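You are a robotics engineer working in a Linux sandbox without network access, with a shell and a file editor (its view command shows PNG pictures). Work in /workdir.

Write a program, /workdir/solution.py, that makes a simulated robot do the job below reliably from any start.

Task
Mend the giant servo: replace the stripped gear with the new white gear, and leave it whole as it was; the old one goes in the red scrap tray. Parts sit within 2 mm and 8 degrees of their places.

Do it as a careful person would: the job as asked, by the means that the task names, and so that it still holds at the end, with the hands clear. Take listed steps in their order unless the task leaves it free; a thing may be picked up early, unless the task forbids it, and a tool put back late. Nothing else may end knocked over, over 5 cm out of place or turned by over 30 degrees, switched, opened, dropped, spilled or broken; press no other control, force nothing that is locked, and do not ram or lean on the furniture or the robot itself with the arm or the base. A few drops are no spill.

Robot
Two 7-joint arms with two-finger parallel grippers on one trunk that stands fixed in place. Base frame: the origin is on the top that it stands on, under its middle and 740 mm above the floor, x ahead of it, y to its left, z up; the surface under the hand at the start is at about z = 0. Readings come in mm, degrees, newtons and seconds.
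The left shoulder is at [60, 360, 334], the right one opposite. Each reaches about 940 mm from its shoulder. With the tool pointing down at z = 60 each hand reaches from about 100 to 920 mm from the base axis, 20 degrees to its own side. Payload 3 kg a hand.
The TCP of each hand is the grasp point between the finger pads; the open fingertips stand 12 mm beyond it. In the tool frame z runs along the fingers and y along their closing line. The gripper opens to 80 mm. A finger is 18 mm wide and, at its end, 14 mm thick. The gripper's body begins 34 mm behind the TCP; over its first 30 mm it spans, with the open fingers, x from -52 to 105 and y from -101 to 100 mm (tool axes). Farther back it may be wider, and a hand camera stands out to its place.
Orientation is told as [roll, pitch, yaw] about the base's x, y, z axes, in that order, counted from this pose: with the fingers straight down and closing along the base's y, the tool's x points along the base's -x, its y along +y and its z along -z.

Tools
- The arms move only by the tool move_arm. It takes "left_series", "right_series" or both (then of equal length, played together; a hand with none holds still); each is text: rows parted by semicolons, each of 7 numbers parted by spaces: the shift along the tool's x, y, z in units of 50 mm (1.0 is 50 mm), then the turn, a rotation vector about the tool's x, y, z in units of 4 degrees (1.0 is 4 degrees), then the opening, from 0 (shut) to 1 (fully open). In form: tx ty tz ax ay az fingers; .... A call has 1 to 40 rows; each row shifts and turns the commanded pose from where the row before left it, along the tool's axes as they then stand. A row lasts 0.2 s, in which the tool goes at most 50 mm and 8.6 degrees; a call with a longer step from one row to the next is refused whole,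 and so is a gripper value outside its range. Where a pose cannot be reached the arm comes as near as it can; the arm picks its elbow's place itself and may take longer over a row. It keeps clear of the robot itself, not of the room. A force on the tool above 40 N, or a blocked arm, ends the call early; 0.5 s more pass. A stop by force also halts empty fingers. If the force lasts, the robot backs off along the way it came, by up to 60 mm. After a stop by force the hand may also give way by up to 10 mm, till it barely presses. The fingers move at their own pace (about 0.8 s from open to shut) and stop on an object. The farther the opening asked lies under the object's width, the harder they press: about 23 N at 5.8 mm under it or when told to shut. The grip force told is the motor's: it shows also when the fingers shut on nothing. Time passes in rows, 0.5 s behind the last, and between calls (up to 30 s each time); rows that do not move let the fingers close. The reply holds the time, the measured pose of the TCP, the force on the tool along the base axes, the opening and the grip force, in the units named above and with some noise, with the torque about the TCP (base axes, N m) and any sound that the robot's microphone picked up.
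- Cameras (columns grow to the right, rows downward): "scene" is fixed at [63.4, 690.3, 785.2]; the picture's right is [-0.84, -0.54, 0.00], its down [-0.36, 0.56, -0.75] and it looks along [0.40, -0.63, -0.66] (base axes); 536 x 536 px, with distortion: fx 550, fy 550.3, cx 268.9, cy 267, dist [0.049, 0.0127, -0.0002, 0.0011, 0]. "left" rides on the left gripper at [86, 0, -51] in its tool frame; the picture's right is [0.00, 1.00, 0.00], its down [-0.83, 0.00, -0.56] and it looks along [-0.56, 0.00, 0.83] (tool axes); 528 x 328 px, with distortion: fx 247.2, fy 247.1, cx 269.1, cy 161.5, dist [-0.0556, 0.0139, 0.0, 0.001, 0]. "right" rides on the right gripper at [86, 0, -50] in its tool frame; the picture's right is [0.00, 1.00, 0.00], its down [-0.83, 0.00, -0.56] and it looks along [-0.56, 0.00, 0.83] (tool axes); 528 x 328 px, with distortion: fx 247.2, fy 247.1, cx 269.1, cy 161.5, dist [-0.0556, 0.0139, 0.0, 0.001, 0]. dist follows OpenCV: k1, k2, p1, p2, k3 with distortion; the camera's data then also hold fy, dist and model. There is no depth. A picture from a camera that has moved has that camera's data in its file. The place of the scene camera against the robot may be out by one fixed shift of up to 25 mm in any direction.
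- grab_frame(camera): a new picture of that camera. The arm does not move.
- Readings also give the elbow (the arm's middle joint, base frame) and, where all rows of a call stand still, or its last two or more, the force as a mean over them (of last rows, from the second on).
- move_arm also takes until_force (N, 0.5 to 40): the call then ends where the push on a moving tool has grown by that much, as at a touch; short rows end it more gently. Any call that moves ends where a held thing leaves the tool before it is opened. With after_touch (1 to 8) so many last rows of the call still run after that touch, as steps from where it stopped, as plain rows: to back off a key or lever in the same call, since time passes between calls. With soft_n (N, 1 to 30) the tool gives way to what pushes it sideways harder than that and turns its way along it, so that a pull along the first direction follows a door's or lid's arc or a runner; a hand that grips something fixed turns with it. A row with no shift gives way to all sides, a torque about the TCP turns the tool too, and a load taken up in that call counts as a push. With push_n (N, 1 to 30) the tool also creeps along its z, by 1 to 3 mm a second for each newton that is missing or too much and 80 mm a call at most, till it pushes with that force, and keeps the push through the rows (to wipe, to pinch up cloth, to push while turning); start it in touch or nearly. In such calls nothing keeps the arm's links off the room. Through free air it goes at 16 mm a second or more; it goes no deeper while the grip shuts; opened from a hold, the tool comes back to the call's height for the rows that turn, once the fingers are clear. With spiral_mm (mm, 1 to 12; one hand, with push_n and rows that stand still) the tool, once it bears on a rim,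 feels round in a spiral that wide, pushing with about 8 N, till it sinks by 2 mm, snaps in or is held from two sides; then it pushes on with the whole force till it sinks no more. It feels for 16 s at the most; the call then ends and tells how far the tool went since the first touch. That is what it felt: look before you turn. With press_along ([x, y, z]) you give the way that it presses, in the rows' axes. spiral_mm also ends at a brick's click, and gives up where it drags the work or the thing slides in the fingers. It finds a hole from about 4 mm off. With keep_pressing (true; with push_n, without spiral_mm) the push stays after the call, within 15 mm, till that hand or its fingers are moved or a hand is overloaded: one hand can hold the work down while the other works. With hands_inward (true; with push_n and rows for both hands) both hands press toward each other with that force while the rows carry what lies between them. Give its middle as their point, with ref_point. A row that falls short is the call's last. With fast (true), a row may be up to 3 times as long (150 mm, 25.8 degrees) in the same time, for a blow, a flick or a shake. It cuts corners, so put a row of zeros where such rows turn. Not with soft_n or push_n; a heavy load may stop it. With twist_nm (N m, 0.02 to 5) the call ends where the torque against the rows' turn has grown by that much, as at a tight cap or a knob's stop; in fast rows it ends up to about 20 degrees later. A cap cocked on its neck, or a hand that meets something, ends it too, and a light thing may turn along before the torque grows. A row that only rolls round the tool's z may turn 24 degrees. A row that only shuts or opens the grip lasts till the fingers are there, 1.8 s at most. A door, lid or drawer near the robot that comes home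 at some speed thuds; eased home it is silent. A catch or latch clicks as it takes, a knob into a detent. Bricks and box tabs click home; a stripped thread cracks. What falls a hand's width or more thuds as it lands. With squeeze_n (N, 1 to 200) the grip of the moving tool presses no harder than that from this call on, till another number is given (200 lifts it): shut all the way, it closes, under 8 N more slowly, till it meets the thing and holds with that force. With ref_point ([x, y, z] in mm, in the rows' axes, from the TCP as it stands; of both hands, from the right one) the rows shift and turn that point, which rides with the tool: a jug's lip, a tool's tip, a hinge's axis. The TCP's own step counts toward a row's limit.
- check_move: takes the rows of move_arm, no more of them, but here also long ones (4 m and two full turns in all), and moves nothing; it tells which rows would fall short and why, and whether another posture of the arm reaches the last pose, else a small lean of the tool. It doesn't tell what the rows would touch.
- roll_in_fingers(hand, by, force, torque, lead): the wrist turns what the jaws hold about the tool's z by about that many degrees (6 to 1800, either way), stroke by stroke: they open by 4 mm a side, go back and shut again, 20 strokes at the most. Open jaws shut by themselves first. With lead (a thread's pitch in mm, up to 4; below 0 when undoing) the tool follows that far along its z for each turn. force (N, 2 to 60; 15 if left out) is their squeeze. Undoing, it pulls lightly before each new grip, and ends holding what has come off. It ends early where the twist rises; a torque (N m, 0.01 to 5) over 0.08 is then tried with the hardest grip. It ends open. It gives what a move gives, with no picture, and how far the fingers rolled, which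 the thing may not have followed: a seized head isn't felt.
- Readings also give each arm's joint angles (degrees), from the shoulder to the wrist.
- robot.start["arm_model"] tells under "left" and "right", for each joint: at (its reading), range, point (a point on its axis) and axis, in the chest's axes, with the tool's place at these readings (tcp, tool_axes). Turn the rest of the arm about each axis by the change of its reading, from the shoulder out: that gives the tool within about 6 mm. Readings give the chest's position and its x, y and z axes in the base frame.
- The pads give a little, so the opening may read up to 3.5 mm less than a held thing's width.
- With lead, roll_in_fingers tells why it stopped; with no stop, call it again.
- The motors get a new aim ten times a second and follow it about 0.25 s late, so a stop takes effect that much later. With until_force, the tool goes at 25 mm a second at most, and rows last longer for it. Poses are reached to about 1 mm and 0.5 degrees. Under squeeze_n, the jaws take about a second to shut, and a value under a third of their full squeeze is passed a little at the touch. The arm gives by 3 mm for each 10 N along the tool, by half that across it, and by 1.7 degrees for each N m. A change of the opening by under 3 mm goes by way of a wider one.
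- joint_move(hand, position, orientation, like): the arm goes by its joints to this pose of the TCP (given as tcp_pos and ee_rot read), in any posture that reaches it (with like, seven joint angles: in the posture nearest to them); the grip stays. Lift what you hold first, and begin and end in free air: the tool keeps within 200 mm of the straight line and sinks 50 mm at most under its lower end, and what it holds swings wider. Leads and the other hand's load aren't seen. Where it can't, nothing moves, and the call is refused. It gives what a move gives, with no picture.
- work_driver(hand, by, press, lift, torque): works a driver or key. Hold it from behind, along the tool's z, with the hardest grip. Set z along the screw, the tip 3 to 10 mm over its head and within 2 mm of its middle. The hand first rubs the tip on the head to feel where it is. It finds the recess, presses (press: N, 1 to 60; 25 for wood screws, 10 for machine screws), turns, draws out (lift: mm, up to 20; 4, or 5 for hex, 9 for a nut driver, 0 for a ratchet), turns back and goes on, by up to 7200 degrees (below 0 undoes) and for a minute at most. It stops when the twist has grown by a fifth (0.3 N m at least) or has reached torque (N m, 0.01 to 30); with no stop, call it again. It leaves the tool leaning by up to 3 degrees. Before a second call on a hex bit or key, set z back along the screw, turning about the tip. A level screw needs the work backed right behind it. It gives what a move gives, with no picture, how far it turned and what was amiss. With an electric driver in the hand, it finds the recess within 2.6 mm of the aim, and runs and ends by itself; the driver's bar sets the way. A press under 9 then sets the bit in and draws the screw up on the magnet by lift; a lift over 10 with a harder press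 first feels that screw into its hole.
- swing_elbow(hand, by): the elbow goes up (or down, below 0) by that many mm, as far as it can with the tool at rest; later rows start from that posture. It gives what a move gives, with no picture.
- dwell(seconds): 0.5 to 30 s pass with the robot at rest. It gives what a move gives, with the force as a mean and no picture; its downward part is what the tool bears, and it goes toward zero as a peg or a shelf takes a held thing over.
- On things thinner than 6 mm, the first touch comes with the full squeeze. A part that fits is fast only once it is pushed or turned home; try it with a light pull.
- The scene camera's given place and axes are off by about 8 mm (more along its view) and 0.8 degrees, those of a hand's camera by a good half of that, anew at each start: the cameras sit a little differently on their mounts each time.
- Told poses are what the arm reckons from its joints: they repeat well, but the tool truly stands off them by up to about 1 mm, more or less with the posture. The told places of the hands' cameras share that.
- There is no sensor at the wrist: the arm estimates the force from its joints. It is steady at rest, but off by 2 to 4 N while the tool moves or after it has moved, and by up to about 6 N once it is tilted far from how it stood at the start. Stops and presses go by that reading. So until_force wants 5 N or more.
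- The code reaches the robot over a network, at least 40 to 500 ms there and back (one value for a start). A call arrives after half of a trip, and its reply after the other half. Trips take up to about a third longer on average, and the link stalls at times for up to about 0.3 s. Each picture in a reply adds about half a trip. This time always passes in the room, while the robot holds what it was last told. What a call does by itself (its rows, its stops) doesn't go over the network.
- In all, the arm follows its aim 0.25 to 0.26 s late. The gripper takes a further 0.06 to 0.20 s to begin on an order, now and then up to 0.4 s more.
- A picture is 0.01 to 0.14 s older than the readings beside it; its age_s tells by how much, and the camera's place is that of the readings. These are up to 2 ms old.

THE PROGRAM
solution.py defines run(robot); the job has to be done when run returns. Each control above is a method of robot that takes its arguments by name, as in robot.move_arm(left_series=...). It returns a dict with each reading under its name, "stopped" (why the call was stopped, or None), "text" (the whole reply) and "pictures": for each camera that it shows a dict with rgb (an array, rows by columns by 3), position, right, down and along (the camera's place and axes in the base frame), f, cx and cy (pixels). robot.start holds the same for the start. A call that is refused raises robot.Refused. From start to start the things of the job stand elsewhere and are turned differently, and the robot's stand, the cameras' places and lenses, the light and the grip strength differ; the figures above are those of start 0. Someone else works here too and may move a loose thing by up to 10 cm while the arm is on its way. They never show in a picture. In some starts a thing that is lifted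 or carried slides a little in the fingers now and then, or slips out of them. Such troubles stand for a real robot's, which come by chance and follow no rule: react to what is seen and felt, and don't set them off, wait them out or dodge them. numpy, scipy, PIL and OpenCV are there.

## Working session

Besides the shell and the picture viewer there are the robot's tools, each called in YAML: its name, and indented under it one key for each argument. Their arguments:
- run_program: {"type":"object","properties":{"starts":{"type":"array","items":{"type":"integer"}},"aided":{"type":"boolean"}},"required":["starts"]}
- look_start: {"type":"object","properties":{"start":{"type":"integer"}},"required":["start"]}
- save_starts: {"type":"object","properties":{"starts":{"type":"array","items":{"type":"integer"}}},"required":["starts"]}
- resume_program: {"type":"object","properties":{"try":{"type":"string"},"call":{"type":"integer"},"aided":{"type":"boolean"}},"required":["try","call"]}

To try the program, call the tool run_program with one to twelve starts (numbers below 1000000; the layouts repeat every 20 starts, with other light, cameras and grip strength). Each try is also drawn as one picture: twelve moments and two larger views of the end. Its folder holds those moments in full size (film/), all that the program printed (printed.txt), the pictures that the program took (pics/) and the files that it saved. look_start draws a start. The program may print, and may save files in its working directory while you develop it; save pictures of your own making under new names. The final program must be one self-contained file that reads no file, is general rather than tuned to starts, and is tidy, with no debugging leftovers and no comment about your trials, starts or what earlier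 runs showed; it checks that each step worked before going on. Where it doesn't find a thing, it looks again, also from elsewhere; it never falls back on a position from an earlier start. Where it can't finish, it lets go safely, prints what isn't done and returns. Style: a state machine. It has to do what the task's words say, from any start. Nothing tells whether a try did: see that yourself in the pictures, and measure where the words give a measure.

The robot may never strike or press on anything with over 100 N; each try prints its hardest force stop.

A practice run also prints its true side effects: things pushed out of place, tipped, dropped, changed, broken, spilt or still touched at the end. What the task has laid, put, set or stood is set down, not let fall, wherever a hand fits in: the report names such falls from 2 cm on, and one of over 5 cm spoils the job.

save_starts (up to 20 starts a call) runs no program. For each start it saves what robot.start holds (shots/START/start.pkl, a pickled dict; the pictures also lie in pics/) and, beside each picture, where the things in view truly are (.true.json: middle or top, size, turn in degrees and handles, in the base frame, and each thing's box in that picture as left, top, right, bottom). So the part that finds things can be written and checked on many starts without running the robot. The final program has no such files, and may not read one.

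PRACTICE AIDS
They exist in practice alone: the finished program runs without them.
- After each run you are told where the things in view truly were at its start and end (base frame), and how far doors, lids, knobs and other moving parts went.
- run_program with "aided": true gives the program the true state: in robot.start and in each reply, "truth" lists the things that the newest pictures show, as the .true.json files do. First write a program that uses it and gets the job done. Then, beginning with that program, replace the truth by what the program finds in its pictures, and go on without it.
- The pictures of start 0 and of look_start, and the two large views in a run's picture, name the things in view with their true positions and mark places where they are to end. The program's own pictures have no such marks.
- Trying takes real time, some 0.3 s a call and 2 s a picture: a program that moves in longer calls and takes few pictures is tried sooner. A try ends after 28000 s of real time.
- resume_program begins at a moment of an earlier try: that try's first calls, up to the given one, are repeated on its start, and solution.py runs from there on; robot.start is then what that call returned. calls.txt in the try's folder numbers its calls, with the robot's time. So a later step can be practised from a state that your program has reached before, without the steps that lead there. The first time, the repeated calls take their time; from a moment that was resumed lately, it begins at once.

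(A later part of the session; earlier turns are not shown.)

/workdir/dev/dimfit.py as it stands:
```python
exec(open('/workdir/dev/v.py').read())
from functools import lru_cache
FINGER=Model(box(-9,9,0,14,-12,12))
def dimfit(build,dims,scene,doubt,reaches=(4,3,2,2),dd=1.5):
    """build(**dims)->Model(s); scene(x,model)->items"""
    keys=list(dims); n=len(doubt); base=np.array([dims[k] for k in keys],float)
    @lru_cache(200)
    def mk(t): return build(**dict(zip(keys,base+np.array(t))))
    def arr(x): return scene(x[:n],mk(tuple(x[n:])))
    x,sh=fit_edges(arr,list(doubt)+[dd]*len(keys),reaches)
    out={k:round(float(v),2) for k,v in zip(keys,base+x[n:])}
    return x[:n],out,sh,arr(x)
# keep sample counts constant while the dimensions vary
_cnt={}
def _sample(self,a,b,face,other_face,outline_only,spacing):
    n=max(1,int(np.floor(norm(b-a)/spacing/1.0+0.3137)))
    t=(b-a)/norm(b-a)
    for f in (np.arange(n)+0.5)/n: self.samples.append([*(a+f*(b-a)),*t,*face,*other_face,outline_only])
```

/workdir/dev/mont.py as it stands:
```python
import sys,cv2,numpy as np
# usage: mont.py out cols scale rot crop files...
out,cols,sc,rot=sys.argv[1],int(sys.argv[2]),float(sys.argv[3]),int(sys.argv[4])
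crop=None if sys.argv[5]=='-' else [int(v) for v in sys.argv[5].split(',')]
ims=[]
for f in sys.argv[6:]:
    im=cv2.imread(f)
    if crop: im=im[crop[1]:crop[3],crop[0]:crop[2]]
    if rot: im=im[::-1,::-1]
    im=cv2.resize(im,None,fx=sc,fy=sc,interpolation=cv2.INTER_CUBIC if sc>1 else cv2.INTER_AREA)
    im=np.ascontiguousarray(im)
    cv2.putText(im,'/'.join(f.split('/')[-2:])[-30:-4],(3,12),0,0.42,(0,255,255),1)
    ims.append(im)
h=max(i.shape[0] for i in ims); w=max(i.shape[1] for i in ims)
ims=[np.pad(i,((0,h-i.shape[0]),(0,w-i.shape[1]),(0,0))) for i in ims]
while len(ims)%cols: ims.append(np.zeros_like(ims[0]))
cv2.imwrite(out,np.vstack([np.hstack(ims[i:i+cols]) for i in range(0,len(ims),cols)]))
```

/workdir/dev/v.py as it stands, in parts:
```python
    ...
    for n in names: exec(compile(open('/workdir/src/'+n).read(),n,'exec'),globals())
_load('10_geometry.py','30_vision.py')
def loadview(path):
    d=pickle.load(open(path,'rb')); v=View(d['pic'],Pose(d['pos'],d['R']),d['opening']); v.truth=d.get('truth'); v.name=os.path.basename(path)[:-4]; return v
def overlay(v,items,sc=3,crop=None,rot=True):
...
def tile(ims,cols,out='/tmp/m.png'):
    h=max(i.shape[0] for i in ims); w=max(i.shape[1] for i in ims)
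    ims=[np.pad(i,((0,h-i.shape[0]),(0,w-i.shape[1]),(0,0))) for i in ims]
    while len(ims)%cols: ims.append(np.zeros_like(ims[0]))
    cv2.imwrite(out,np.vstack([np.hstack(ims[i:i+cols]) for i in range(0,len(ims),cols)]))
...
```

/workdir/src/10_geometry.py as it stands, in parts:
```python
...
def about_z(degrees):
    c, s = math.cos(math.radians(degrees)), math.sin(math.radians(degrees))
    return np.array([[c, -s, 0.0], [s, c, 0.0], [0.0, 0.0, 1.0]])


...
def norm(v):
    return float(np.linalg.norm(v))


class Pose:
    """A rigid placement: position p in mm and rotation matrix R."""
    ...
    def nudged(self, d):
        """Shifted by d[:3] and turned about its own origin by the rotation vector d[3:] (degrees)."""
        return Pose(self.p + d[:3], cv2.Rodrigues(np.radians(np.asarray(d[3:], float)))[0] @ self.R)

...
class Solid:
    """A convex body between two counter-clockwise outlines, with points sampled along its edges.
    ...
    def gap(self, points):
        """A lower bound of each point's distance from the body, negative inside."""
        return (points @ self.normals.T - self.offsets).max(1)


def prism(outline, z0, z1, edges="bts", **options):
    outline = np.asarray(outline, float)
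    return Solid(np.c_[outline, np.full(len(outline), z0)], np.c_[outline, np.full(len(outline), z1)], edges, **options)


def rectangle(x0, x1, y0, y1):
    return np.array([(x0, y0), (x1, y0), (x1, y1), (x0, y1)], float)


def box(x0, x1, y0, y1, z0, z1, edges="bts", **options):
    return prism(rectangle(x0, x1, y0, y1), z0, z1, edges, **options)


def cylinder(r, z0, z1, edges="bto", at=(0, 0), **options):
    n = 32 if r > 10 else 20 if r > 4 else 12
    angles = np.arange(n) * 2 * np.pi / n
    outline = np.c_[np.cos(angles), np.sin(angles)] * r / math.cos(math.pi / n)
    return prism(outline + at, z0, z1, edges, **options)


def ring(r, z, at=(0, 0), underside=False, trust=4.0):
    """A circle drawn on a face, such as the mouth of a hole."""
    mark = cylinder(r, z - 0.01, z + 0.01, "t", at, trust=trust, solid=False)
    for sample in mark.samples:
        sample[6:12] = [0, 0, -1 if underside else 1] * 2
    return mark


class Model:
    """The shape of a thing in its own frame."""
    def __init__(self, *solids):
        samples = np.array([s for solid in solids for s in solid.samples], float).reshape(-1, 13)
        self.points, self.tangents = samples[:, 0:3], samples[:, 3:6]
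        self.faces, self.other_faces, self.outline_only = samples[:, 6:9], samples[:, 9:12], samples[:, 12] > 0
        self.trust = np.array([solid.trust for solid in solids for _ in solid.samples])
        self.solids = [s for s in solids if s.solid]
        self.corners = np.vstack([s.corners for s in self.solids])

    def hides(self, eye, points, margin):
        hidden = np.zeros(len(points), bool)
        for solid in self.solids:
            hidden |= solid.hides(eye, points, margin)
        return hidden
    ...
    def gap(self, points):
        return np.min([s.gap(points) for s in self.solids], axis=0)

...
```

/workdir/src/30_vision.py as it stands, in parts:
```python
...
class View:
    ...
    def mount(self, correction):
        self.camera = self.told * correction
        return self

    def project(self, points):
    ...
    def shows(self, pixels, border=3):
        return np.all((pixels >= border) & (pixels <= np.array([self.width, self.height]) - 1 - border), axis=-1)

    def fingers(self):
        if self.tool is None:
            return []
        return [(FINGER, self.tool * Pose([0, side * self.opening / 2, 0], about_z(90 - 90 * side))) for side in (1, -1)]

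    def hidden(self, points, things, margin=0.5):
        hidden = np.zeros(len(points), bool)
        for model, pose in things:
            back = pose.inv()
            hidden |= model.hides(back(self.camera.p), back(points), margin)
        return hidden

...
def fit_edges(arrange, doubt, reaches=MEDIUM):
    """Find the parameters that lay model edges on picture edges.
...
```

View /tmp/m.png

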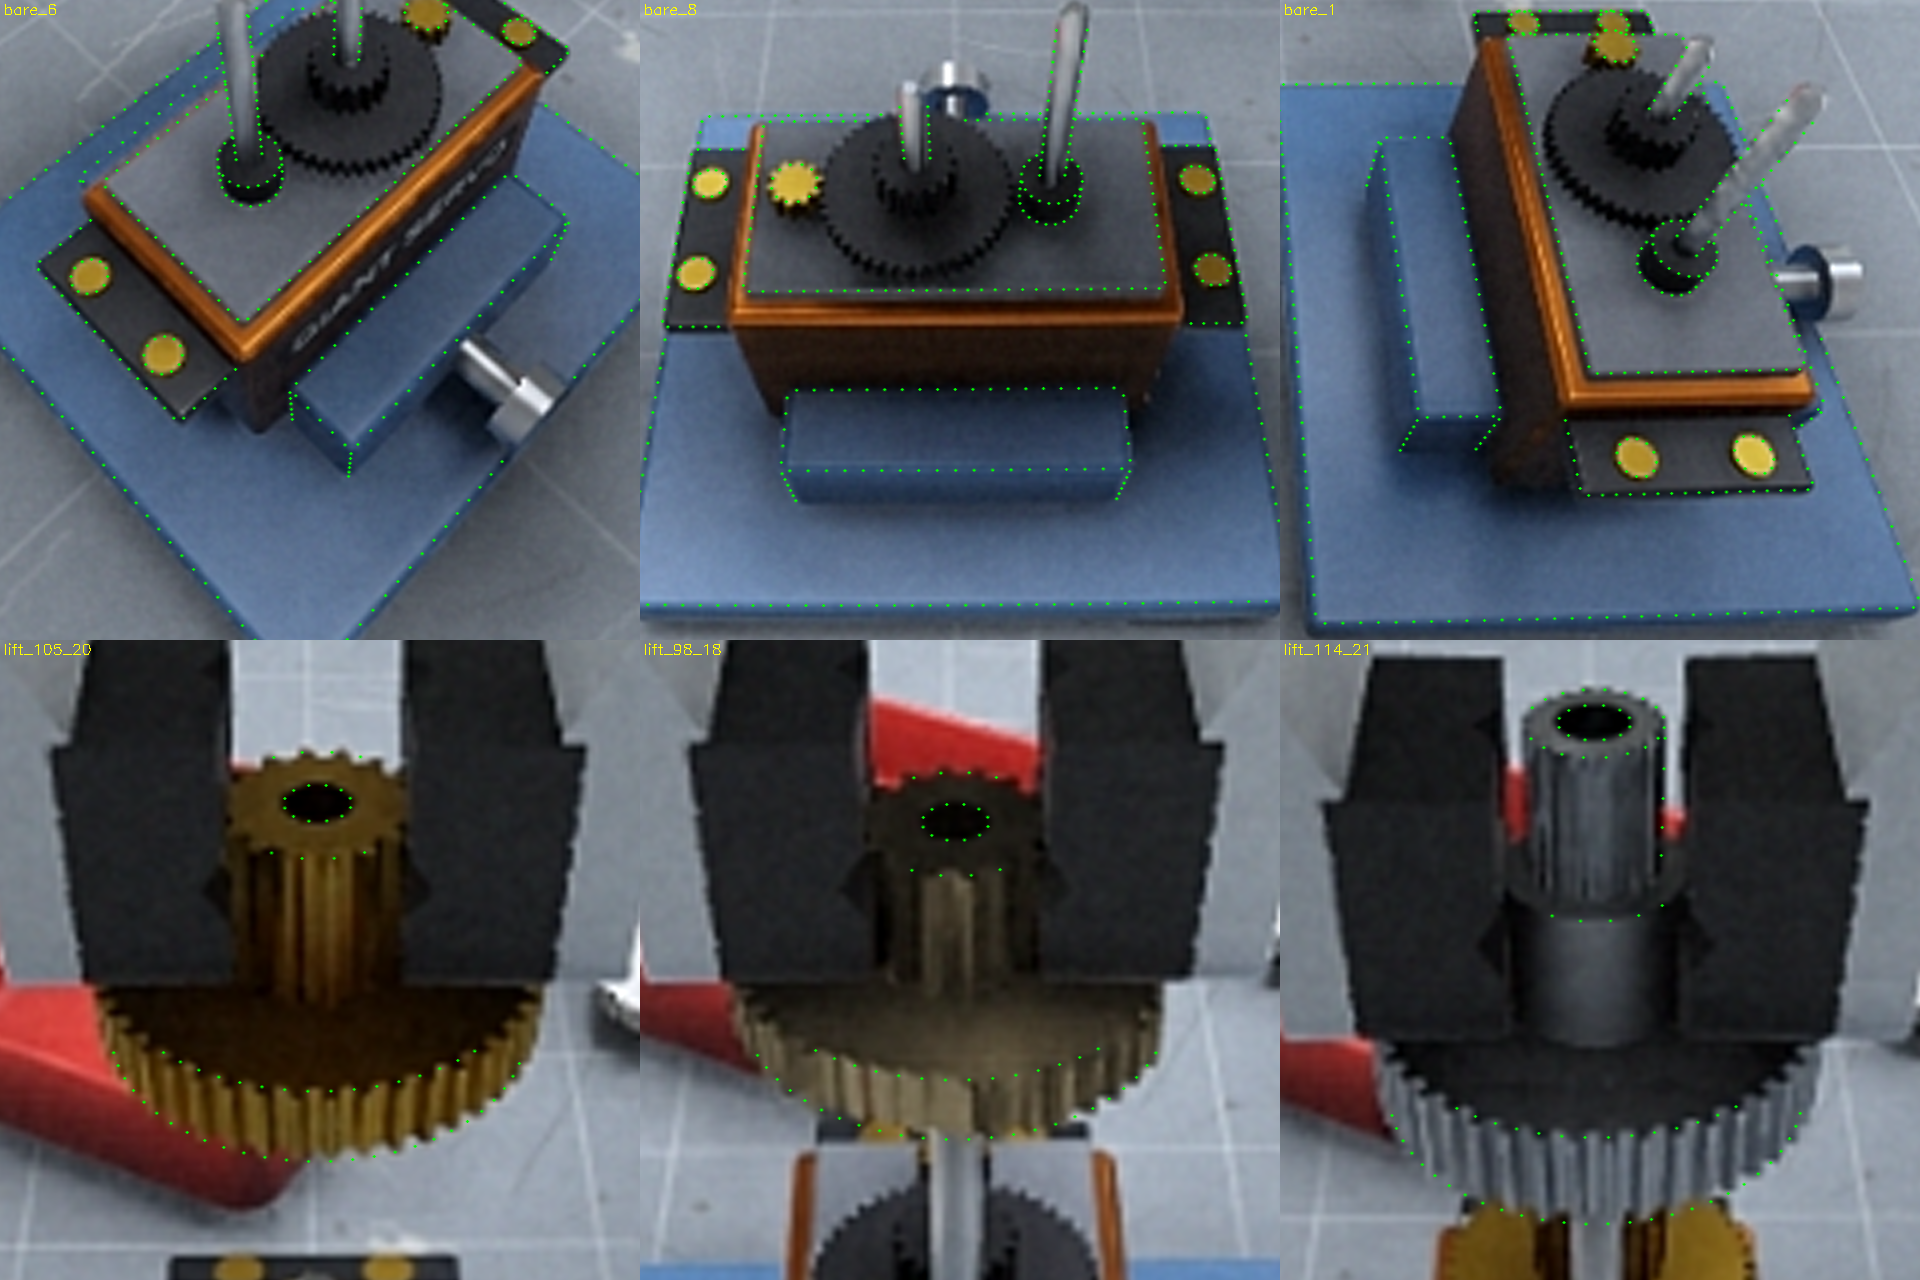

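```bash
cd /workdir && cat > dev/m7.py <<'EOF'
exec(open('/workdir/dev/dimfit.py').read())
D='runs/015_start0/'
c=Pose().nudged(np.load('/tmp/c0b.npy'))
def L(*pats): return [loadview(p).mount(c) for pat in pats for p in sorted(glob.glob(D+pat+'.pkl'))]
def taper(r0,z0,r1,z1,edges='bts',**k):
    return Solid(np.c_[rectangle(*r0),np.full(4,z0)],np.c_[rectangle(*r1),np.full(4,z1)],edges,**k)
FINGER=Model(taper((-10.5,10.5,0,15.5),-10,(-9,9,0,14),12,spacing=1),taper((-12,12,26,40),-36,(-10.5,10.5,9.5,15.5),-10,spacing=1))
ims=[]
for v in L('tray_0','open_98_28','put_124_14','lift_105_20'):
    im=overlay(v,[(m,p,[]) for m,p in v.fingers()],3); ims.append(im[:400])
tile(ims,1)
EOF
python3 dev/m7.py
```

```text
(no output)
```

View /tmp/m.png

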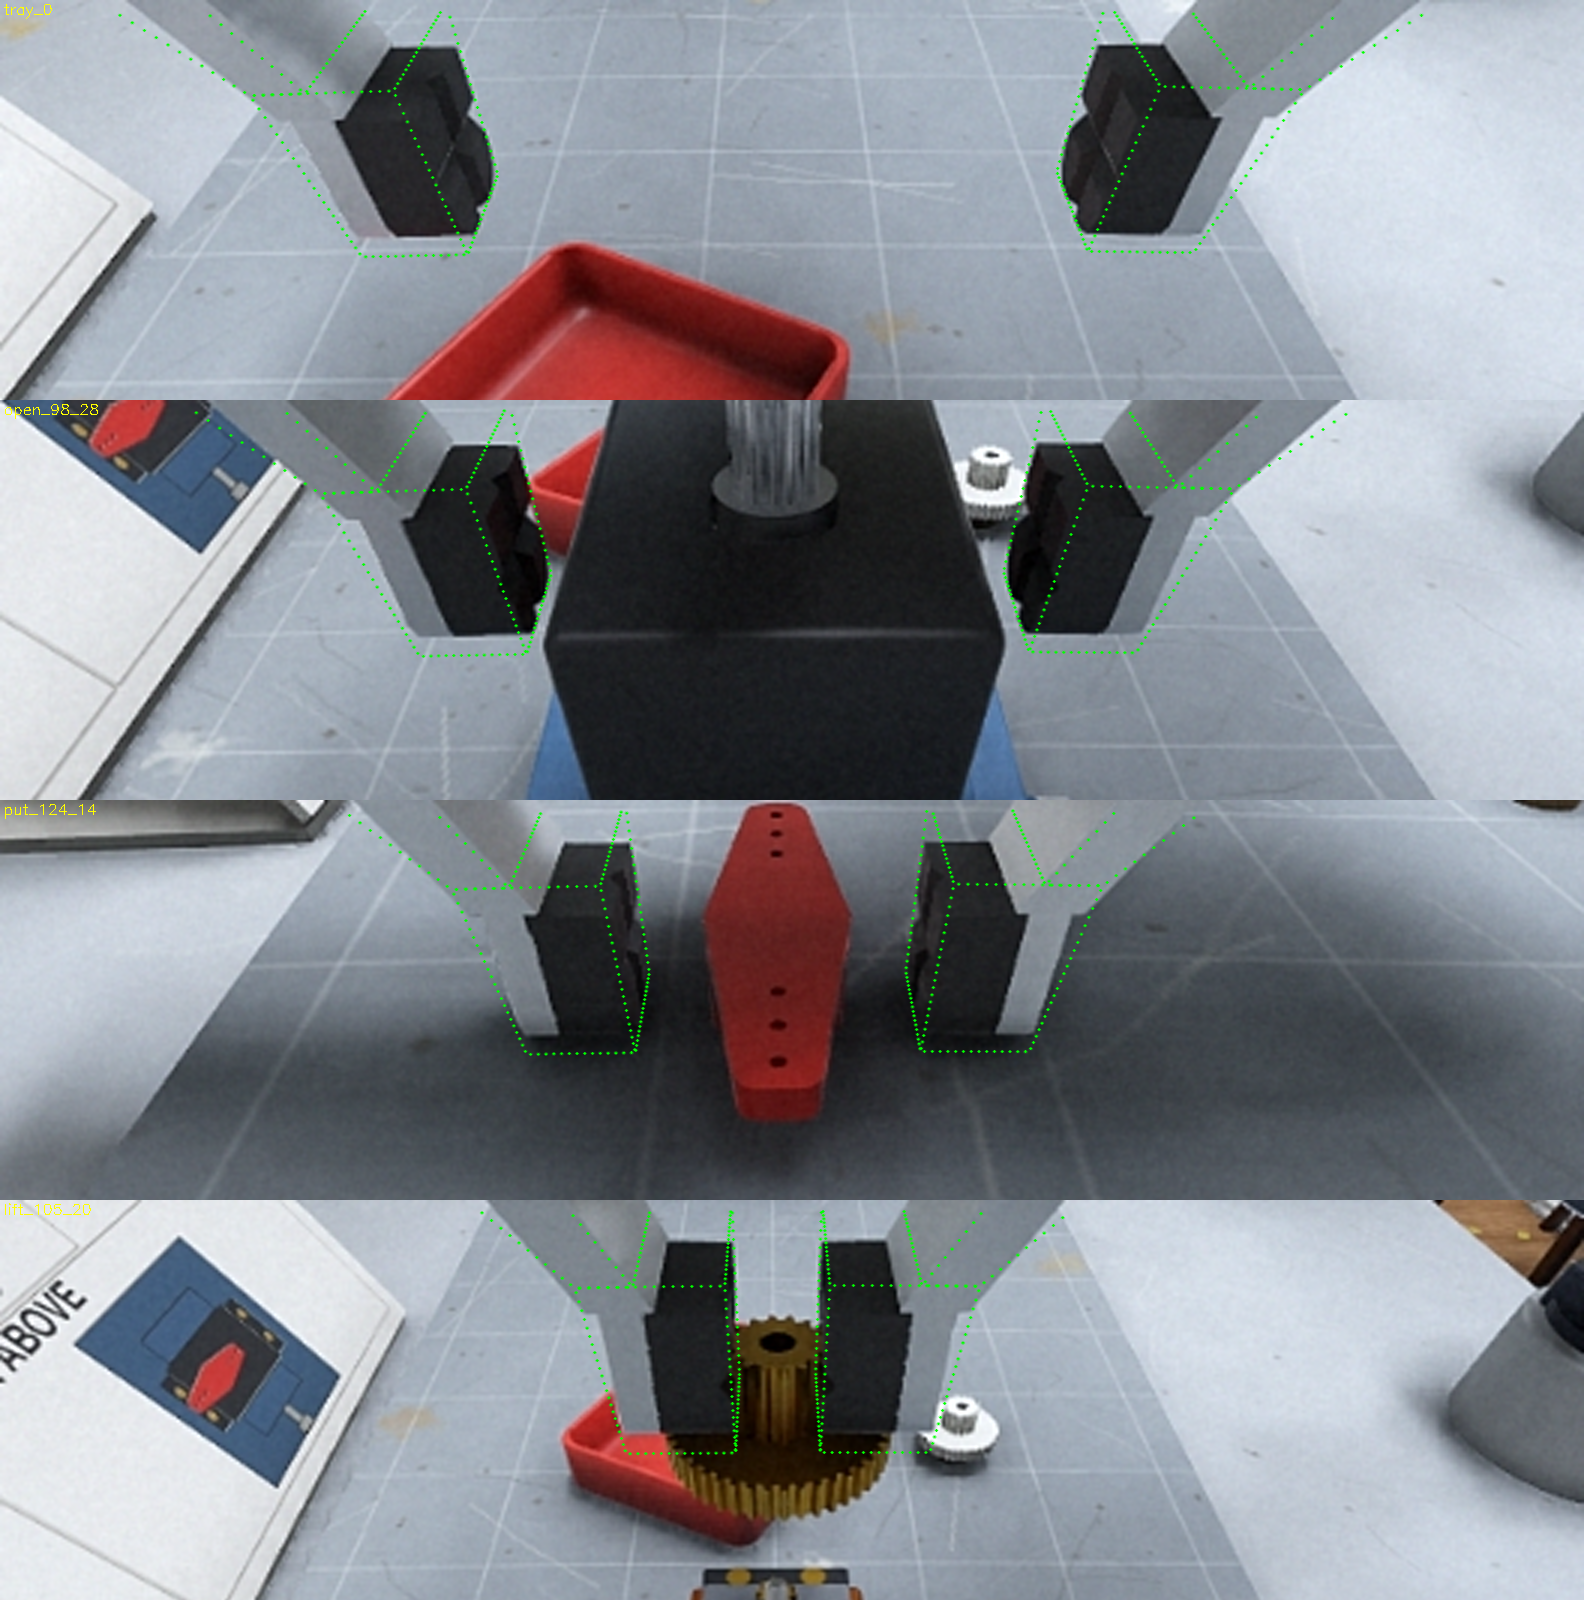

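```bash
cd /workdir
cat > src/00_header.py <<'EOF'
"""Mend the giant servo: take it apart, swap the stripped gear for the white one and close it again.

The left hand does the work and measures everything with its own camera, by laying models of the things on
the edges in its pictures. Lengths are in mm and angles in degrees, in the robot's base frame.
"""
import math
from enum import Enum, auto

import cv2
import numpy as np
from scipy.spatial.transform import Rotation


EOF
python3 - <<'EOF'
s=open('/workdir/src/10_geometry.py').read()
s=s.replace('''def box(x0, x1, y0, y1, z0, z1, edges="bts", **options):''','''def octagon(x, y, cut):
    half = np.array([(x, cut - y), (x, y - cut), (x - cut, y), (cut - x, y)], float)
    return np.vstack([half, -half])


def taper(low, z0, high, z1, edges="bts", **options):
    return Solid(np.c_[low, np.full(len(low), z0)], np.c_[high, np.full(len(high), z1)], edges, **options)


def box(x0, x1, y0, y1, z0, z1, edges="bts", **options):''')
s=s.replace('''    outline = np.asarray(outline, float)
    return Solid(np.c_[outline, np.full(len(outline), z0)], np.c_[outline, np.full(len(outline), z1)], edges, **options)
''','''    return taper(outline, z0, outline, z1, edges, **options)
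''')
s=s.replace('''        self.corners = np.vstack([s.corners for s in self.solids])
''','''        self.corners = np.vstack([s.corners for s in self.solids])
        self.centre = (self.corners.min(0) + self.corners.max(0)) / 2
        self.radius = np.linalg.norm(self.corners - self.centre, axis=1).max()
        scatter = np.random.default_rng(0).uniform(self.corners.min(0), self.corners.max(0), (4000, 3))
        self.inside = scatter[self.gap(scatter) < -0.8][:80]
''')
open('/workdir/src/10_geometry.py','w').write(s)
EOF
cat > src/20_models.py <<'EOF'
# ---------------------------------------------------------------- the things and the hand

TALL_SHAFT, SHORT_SHAFT = 15.6, -5.55


def gear_shape(wheel, top, *upper):
    return Model(cylinder(14.9, 0.6, wheel, "to", spacing=1.7), cylinder(14.9, 0.6, 1.6, "b", trust=0.3, solid=False),
                 cylinder(13.5, 0.0, 0.6, ""), *upper, ring(2.13, top, trust=8))


def pinion(z0, z1):
    return cylinder(6.15, z0, z1, "to", spacing=1.7)


def arm_shape():
    half = np.array([(9, 0), (4.3, 30.6), (2.6, 32.05), (-2.6, 32.05), (-4.3, 30.6)])
    holes = [ring(0.9, 14, (0, side * y), trust=3) for side in (1, -1) for y in (16, 22, 28)]
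    return Model(prism(np.vstack([half, -half]), 10, 14, "bt", spacing=2.3), cylinder(8.5, 0, 10, "bo"), *holes)


def servo_shape():
    screws = [ring(2.9, 53.85, (x, y), trust=12) for x in (-9, 9) for y in (-43, 43)]
    return Model(
        box(-53.85, 53.85, -59, 59, 0, 14.45, "t", spacing=4),
        box(21.7, 36, -29.4, 29.4, 14.45, 34.15, "t", spacing=4),
        box(-36, -21.7, -29.4, 29.4, 14.45, 34.15, "t", spacing=4),
        box(-64, -36, -7, 7, 14.45, 33, ""),
        box(-20, 20, -36.3, 36.3, 14.45, 58, ""),
        box(-17.75, 17.75, -47.85, 47.85, 49, 51.9, "t", spacing=2.5),
        box(-16.4, 16.4, -32.85, 32.85, 58, 61.85, "t", spacing=2.5),
        cylinder(3.7, 62, 67.4, "", (0, -25.4)),
        cylinder(15, 62, 67, "", (0, SHORT_SHAFT)),
        cylinder(6.2, 67, 73, "", (0, SHORT_SHAFT)),
        cylinder(2, 73, 92, "", (0, SHORT_SHAFT)),
        cylinder(4.85, 62, 68.2, "bt", (0, TALL_SHAFT)),
        cylinder(2, 68.2, 107, "", (0, TALL_SHAFT)),
        *screws)


SERVO = servo_shape()
PLATE = Model(box(-54, 54, -59, 59, 10, 14.45, ""))
ARM = arm_shape()
COVER = Model(box(-19.6, 19.6, -35.9, 35.9, 0.4, 37.7, spacing=2.5), ring(6.6, 38, (0, TALL_SHAFT)))
OUTPUT_GEAR = gear_shape(8.1, 26.3, cylinder(5.85, 8.1, 17, "to", spacing=1.7), cylinder(4.1, 17, 26.3, "to", spacing=1.7))
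BRASS_GEAR = gear_shape(6.7, 17.25, pinion(6.7, 17.25))
THIN_GEAR = gear_shape(5.0, 13.35, pinion(5.0, 13.35))
TRAY = Model(taper(octagon(48.5, 38, 4), 0, octagon(49.5, 39.7, 4), 21.8, "bt", spacing=4))
FINGER = Model(box(-9, 9, 0, 14.3, -7.5, 9.7, ""), taper(rectangle(-11, 11, 25, 41), -36, rectangle(-9, 9, 9.5, 16.5), -7.5, ""))


EOF
sed -i "s/_load('10_geometry.py','30_vision.py')/_load('10_geometry.py','20_models.py','30_vision.py')/" dev/v.py
cat > dev/m8.py <<'EOF'
exec(open('/workdir/dev/v.py').read())
def calibrate(vs,S):
    def poses(x):
        s=S.nudged([x[6],x[7],0,0,0,x[8]])
        return Pose().nudged(x[:6]),s,s*Pose([x[9],x[10],58]),s*Pose([x[11],TALL_SHAFT+x[12],98],about_z(x[13]))
    def arr(x):
        c,s,cv,a=poses(x); things=[(SERVO,s),(COVER,cv),(ARM,a)]
        return [(v.mount(c),m,p,v.fingers()+[t for t in things if t[0] is not m]) for v in vs for m,p in things]
    t=time.time(); x,sh=fit_edges(arr,[4,4,4,.6,.6,.6,3,3,2,.3,.3,.4,.4,3],(16,12,9,7,5,3,2,2,2)); print(x,round(sh,2),round(time.time()-t,1)); return x
if __name__=='__main__':
    D='runs/015_start0/'
    vs=[loadview(p) for p in sorted(glob.glob(D+'closed_*.pkl'))]
    print(np.load('/tmp/c0b.npy'))
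    calibrate(vs,Pose([357,190,12])); calibrate([vs[0],vs[1],vs[3]],Pose([357,190,12])); calibrate([vs[0],vs[1],vs[3]],Pose([360,186,12]))
    D='runs/014_start16/'
    vs=[loadview(D+'closed_%d_0.pkl'%k) for k in (0,45,90,135,180,225)]
    x=calibrate(vs,Pose([357,40,12])); np.save('/tmp/c16.npy',x[:6]); calibrate(vs[1:4],Pose([357,40,12])); calibrate(vs[0:5:2],Pose([357,40,12]))
    D='runs/013_start11/'
    vs=[loadview(p) for k in (90,135,180,225,270) for p in glob.glob(D+'closed_%d*.pkl'%k)[:1]]
    x=calibrate(vs,Pose([357,40,12])); calibrate(vs[0:3],Pose([357,40,12]))
EOF
python3 dev/m8.py
```

```text
[ 0.04 -2.81  0.63  0.14  0.26  0.28]
[ 0.11 -3.23  0.48 -0.03  0.22  0.27  0.11 -0.57 -0.01  0.01  0.04  0.03 -0.11 -0.01] 0.78 0.3
[-0.07 -3.19  0.58 -0.02  0.28  0.2   0.09 -0.6   0.07  0.01  0.11  0.06 -0.08  0.01] 0.8 0.2
[-0.08 -3.19  0.59 -0.02  0.28  0.2  -2.89  3.39  0.08  0.    0.11  0.05 -0.08 -0.01] 0.8 0.2
[-3.54 -4.74 -0.04 -0.29  0.13  0.21  0.28 -0.14 -0.19 -0.12  0.09  0.02 -0.18 -0.04] 0.65 0.4
[-3.3  -4.56  0.   -0.26  0.05  0.17  0.22 -0.25 -0.23 -0.06  0.13  0.08 -0.21 -0.02] 0.68 0.2
[-3.24 -4.9   0.14 -0.36  0.04  0.18  0.37 -0.13 -0.06 -0.14  0.01  0.09 -0.13 -0.08] 0.66 0.2
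[ 2.8  -0.19  6.1  -0.39  0.42  0.12  0.39 -0.14  0.05 -0.11  0.02 -0.03 -0.1  -0.03] 0.69 0.4
[ 2.84 -0.23  6.14 -0.42  0.41  0.09  0.41 -0.19  0.11 -0.13 -0.05 -0.01 -0.1  -0.08] 0.7 0.2
```

```bash
cd /workdir && cat > dev/m9.py <<'EOF'
exec(open('/workdir/dev/v.py').read())
M={'white gear':THIN_GEAR,'stripped gear':THIN_GEAR,'brass gear':BRASS_GEAR,'output gear':OUTPUT_GEAR,'gear cover':COVER,'red servo arm':ARM,'red scrap tray':TRAY,'clamped giant servo':PLATE}
def truepose(t):
    return Pose([*t['centre'][:2],t['foot_top_z'][0]],about_z(t['yaw']+(0 if 'tray' in t['name'] else 90)))
if __name__=='__main__':
  for D,c,pats in (('runs/015_start0/',np.load('/tmp/c0b.npy'),('parts_*','tray_*','closed_*')),('runs/014_start16/',np.load('/tmp/c16.npy'),('parts_*','gears_*','tray_*','closed_*'))):
    acc={}
    for pat in pats:
      for p in sorted(glob.glob(D+pat+'.pkl')):
        v=loadview(p).mount(Pose().nudged(c)); grey=np.median(v.smooth[::4,::4].reshape(-1,3),0); f=v.smooth/grey
        things={t['name']:(M[t['name']],truepose(t)) for t in v.truth if 'centre' in t and t['name'] in M}
        for n,(m,pose) in things.items():
            if 'gear' in n and pose.p[2]>50 and 'cover' not in n: continue
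            P=pose(m.inside); px=v.project(P); oth=[t for k,t in things.items() if k!=n and 'servo' not in k]+v.fingers()
            if 'clamped' in n: oth+=[(Model(*SERVO.solids[1:]),pose)]
            ok=v.shows(px)&~v.hidden(P,oth); q=np.round(px[ok]).astype(int)
            if ok.sum()>20: acc.setdefault(n,[]).append(f[q[:,1],q[:,0]])
        acc.setdefault('all',[]).append(f[::20,::20].reshape(-1,3))
    print(D,grey)
    for n,a in acc.items():
        a=np.vstack(a); s=a.sum(1)+0.15
        print('%20s'%n,'lum',np.percentile(a.mean(1),[10,50,90]),'r-g',np.percentile((a[:,0]-a[:,1])/s,[10,50,90]),'g-b',np.percentile((a[:,1]-a[:,2])/s,[10,50,90]))
EOF
python3 dev/m9.py; python3 dev/mont.py /tmp/m.png 5 0.72 0 - $(for s in 1 2 3 4 5 6 7 8 9 10 12 13 14 15 17 18 19; do echo shots/$s/pics/000_right.png; done) $(for s in 1 5 9; do echo shots/$s/pics/000_left.png; done); python3 - <<'EOF'
import pickle
for s in range(0,20,3):
    d=pickle.load(open(f'/workdir/shots/{s}/start.pkl','rb')); print(s,d['left_tcp_pos'],d['left_ee_rot'],d['right_tcp_pos'],d['right_ee_rot'])
EOF
```

```text
runs/015_start0/ [150.22 155.43 167.39]
          brass gear lum [0.27 0.79 1.8 ] r-g [0.04 0.14 0.23] g-b [0.17 0.26 0.27]
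         output gear lum [0.44 0.76 1.15] r-g [-0.01  0.01  0.01] g-b [-0.    0.01  0.02]
          gear cover lum [0.14 0.24 0.57] r-g [-0.02  0.    0.39] g-b [-0.02 -0.01  0.01]
       red servo arm lum [0.41 0.72 0.96] r-g [0.27 0.45 0.53] g-b [0.01 0.02 0.02]
       stripped gear lum [0.31 0.81 1.03] r-g [0.05 0.06 0.07] g-b [0.08 0.1  0.11]
                 all lum [0.5  1.   1.46] r-g [-0.04 -0.01  0.01] g-b [-0.01  0.    0.02]
          white gear lum [0.71 1.33 1.57] r-g [-0.03  0.    0.01] g-b [0.02 0.02 0.03]
      red scrap tray lum [0.37 0.67 0.82] r-g [0.34 0.41 0.5 ] g-b [0.02 0.02 0.03]
 clamped giant servo lum [0.55 0.76 0.85] r-g [-0.08 -0.06 -0.05] g-b [-0.09 -0.07 -0.05]
runs/014_start16/ [138.8  130.6  126.17]
          brass gear lum [0.29 0.56 1.15] r-g [0.11 0.16 0.27] g-b [0.25 0.27 0.29]
         output gear lum [0.5  1.1  1.89] r-g [-0.01  0.    0.01] g-b [-0.01 -0.    0.01]
          gear cover lum [0.13 0.25 0.54] r-g [-0.    0.01  0.47] g-b [-0.01  0.    0.02]
       red servo arm lum [0.37 0.58 0.89] r-g [0.28 0.49 0.53] g-b [0.01 0.02 0.03]
       stripped gear lum [0.44 1.12 1.49] r-g [0.04 0.05 0.08] g-b [0.08 0.09 0.12]
                 all lum [0.47 1.01 1.44] r-g [-0.02 -0.    0.01] g-b [-0.01 -0.    0.01]
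 clamped giant servo lum [0.42 0.69 1.  ] r-g [-0.08 -0.06 -0.05] g-b [-0.1  -0.08 -0.07]
          white gear lum [0.86 1.61 1.88] r-g [-0.01 -0.    0.01] g-b [0.   0.01 0.03]
      red scrap tray lum [0.42 0.74 0.91] r-g [0.32 0.41 0.57] g-b [0.02 0.03 0.03]
0 [444.3, 500.3, 375.9] [-0.1, -0.1, 0.1] [556.1, 63.4, 305.8] [0.0, 0.0, 0.1]
3 [491.1, 348.1, 273.5] [0.0, 0.1, -0.1] [594.5, -125.6, 368.2] [0.0, 0.0, 0.1]
6 [564.5, 286.3, 305.2] [0.0, 0.0, 0.0] [508.4, -236.9, 274.0] [0.0, 0.0, 0.0]
9 [431.8, 338.8, 368.0] [0.0, 0.0, -0.1] [634.8, -41.9, 307.7] [0.0, 0.0, 0.0]
12 [594.0, 285.8, 339.3] [0.0, -0.1, 0.0] [624.3, -204.4, 345.6] [0.0, 0.0, 0.0]
15 [554.5, 324.6, 294.3] [0.0, 0.1, 0.0] [534.0, -93.9, 324.3] [0.0, 0.1, 0.0]
18 [563.7, 229.8, 348.9] [0.0, 0.0, 0.0] [566.8, -207.4, 283.9] [0.0, 0.0, 0.0]
```

View /tmp/m.png

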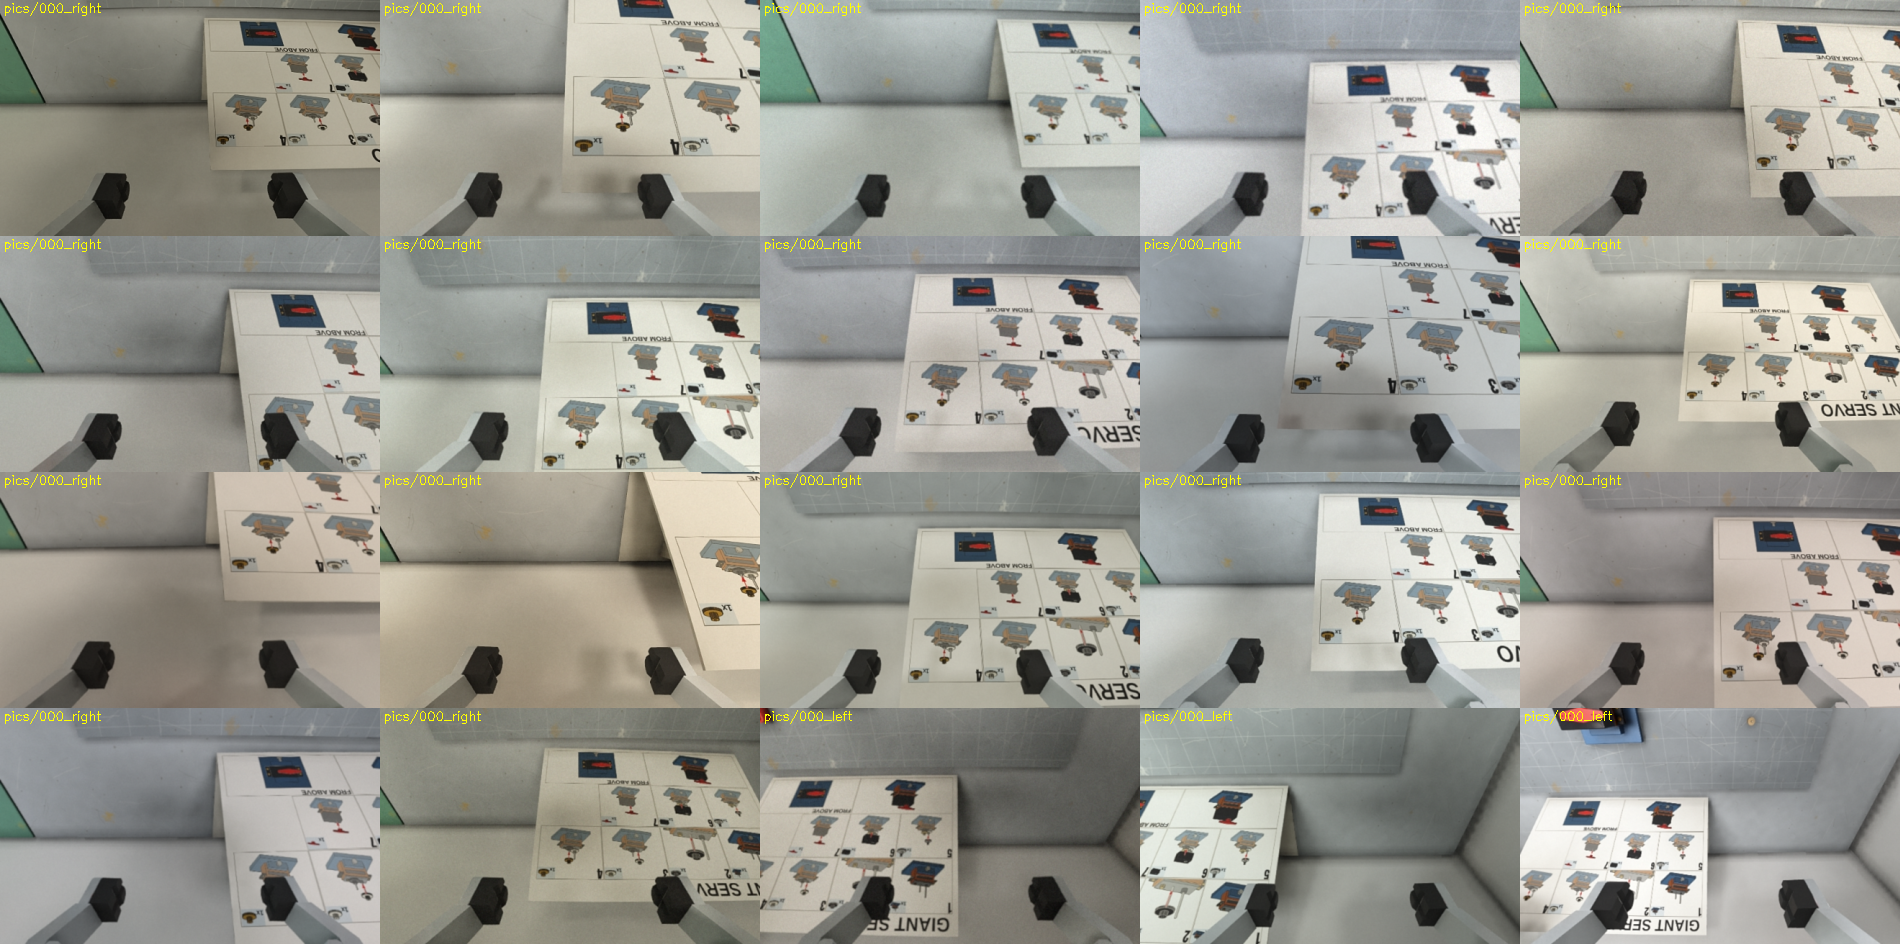

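```bash
cd /workdir && cat > dev/m10.py <<'EOF'
exec(open('/workdir/dev/v.py').read())
import json
D='runs/015_start0/'; c=Pose().nudged(np.load('/tmp/c0b.npy'))
for n,m,y,z in (('open_124_14',ARM,TALL_SHAFT,98),('open_98_28',COVER,0,58),('open_114_21',OUTPUT_GEAR,TALL_SHAFT,81),('open_105_20',BRASS_GEAR,SHORT_SHAFT,73),('open_98_18',THIN_GEAR,TALL_SHAFT,68)):
    v=loadview(D+n+'.pkl').mount(c); S=Pose([357,189.6,12])
    def arr(x):
        s=S.nudged([x[0],x[1],0,0,0,x[2]]); p=s*Pose([0,y,z+x[3]])
        return [(v,SERVO,s,v.fingers()+[(m,p)]+([(COVER,s*Pose([0,0,58]))] if m is ARM else [])),(v,m,p,v.fingers()+[(SERVO,s)])]
    x,sh=fit_edges(arr,[2,2,1,2]); print(n,x,z+x[3],sh)
for s in range(20):
    T={}
    for f in glob.glob(f'shots/{s}/pics/*.true.json'):
        j=json.load(open(f))
        for t in (j if isinstance(j,list) else j.get('things',[])):
            if 'centre' in t: T[t['name']]=t
    S=np.array((T.get('servo project board'))['centre'][:2])
    print(s,S,*[(k[-6:],(np.array(T[k]['centre'][:2])-S).tolist(),T[k]['yaw']) for k in ('red scrap tray','servo leaflet','red servo arm') if k in T])
EOF
python3 dev/m10.py; head -c 1500 runs/015_start0/calls.txt; python3 - <<'EOF'
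import pickle
d=pickle.load(open('/workdir/shots/0/start.pkl','rb')); print(d.keys()); print(d['pictures']['left'].keys())
EOF
```

```text
open_124_14 [ 0.08 -0.18  0.03  0.31] 98.31306200036003 0.6319342732373218
open_98_28 [ 0.24  0.07  0.15 -0.26] 57.741470047010125 0.5265253221913654
open_114_21 [-0.41  0.22 -0.01  0.3 ] 81.29930014050271 0.5496494086517593
open_105_20 [-0.26  0.19  0.2   0.34] 73.34272789774018 0.5730961723710734
open_98_18 [-0.37  0.36  0.26  0.25] 68.25362212805787 0.5537874228487129
0 [357. 190.] ('p tray', [20.0, -165.0], 62.0) ('eaflet', [281.0, -76.0], -90.0) ('vo arm', [0.0, 16.0], -90.0)
1 [307.  90.] ('p tray', [31.0, -180.0], 85.0) ('eaflet', [282.0, 0.0], -90.0) ('vo arm', [0.0, 16.0], -90.0)
2 [357. 140.] ('eaflet', [289.0, 16.0], -90.0) ('vo arm', [0.0, 16.0], -90.0)
3 [357. 140.] ('p tray', [30.0, -280.0], -90.0) ('eaflet', [279.0, 33.0], -90.0) ('vo arm', [0.0, 16.0], -90.0)
4 [357.  40.] ('p tray', [9.0, -117.0], -1.0) ('eaflet', [286.0, -19.0], -89.0) ('vo arm', [0.0, 16.0], -90.0)
1 3.9 s move_arm
2 7.5 s move_arm
3 9.1 s move_arm
4 9.2 s grab_frame
5 12.0 s move_arm
6 12.1 s grab_frame
7 15.0 s move_arm
8 15.0 s grab_frame
9 17.9 s move_arm
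10 18.0 s grab_frame
11 20.8 s move_arm
12 22.0 s move_arm
13 23.6 s move_arm
14 23.7 s grab_frame
15 25.7 s move_arm
16 25.8 s grab_frame
17 27.2 s move_arm
18 27.3 s grab_frame
19 29.6 s move_arm
20 31.2 s move_arm
21 33.5 s move_arm
22 35.3 s move_arm
23 35.4 s grab_frame
24 37.3 s move_arm
25 39.5 s move_arm
26 41.6 s move_arm
27 41.7 s grab_frame
28 43.8 s move_arm
29 43.9 s grab_frame
30 46.1 s move_arm
31 46.2 s grab_frame
32 48.0 s move_arm
33 49.6 s move_arm
34 51.8 s move_arm
35 53.4 s move_arm
36 53.4 s grab_frame
37 55.1 s move_arm
38 56.9 s move_arm
39 58.7 s move_arm
40 58.8 s grab_frame
41 60.6 s move_arm
42 60.7 s grab_frame
43 62.5 s move_arm
44 62.6 s grab_frame
45 64.6 s move_arm
46 66.2 s move_arm
47 68.4 s move_arm
48 70.0 s move_arm
49 70.1 s grab_frame
50 71.8 s move_arm
51 73.8 s move_arm
52 75.7 s move_arm
53 75.8 s grab_frame
54 77.7 s move_arm
55 77.8 s grab_frame
56 79.8 s move_arm
57 79.9 s grab_frame
58 82.5 s move_arm
59 84.1 s move_arm
60 86.5 s move_arm
61 88.3 s move_arm
62 88.4 s grab_frame
63 90.1 s move_arm
64 92.7 s move_arm
65 94.8 s move_arm
66 94.9 s grab_frame
67 96.8 s move_arm
68 96.9 s grab_frame
69 98.9 s move_arm
70 99.0 s grab_frame
71 101.2 s move_arm
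72 102.8 s move_arm
73 105.0 s move_arm
74 106.6 s move_arm
75 106.7 s grab_frame
76 108.5 s move_arm
77 110.3 s movedict_keys(['stopped', 'text', 'time', 'left_tcp_pos', 'left_ee_rot', 'left_ft_force', 'left_wrist_torque', 'left_opening', 'left_grasp_force', 'left_joint angles', 'left_elbow', 'right_tcp_pos', 'right_ee_rot', 'right_ft_force', 'right_wrist_torque', 'right_opening', 'right_grasp_force', 'right_joint angles', 'right_elbow', 'chest position', 'chest axes', 'pictures', 'arm_model'])
dict_keys(['position', 'right', 'down', 'along', 'f', 'cx', 'cy', 'fy', 'dist', 'model', 'age_s', 'rgb'])Traceback (most recent call last):
  File "/workdir/dev/m10.py", line 16, in <module>
    S=np.array((T.get('servo project board'))['centre'][:2])
               ~~~~~~~~~~~~~~~~~~~~~~~~~~~~~~^^^^^^^^^^
TypeError: 'NoneType' object is not subscriptable
```

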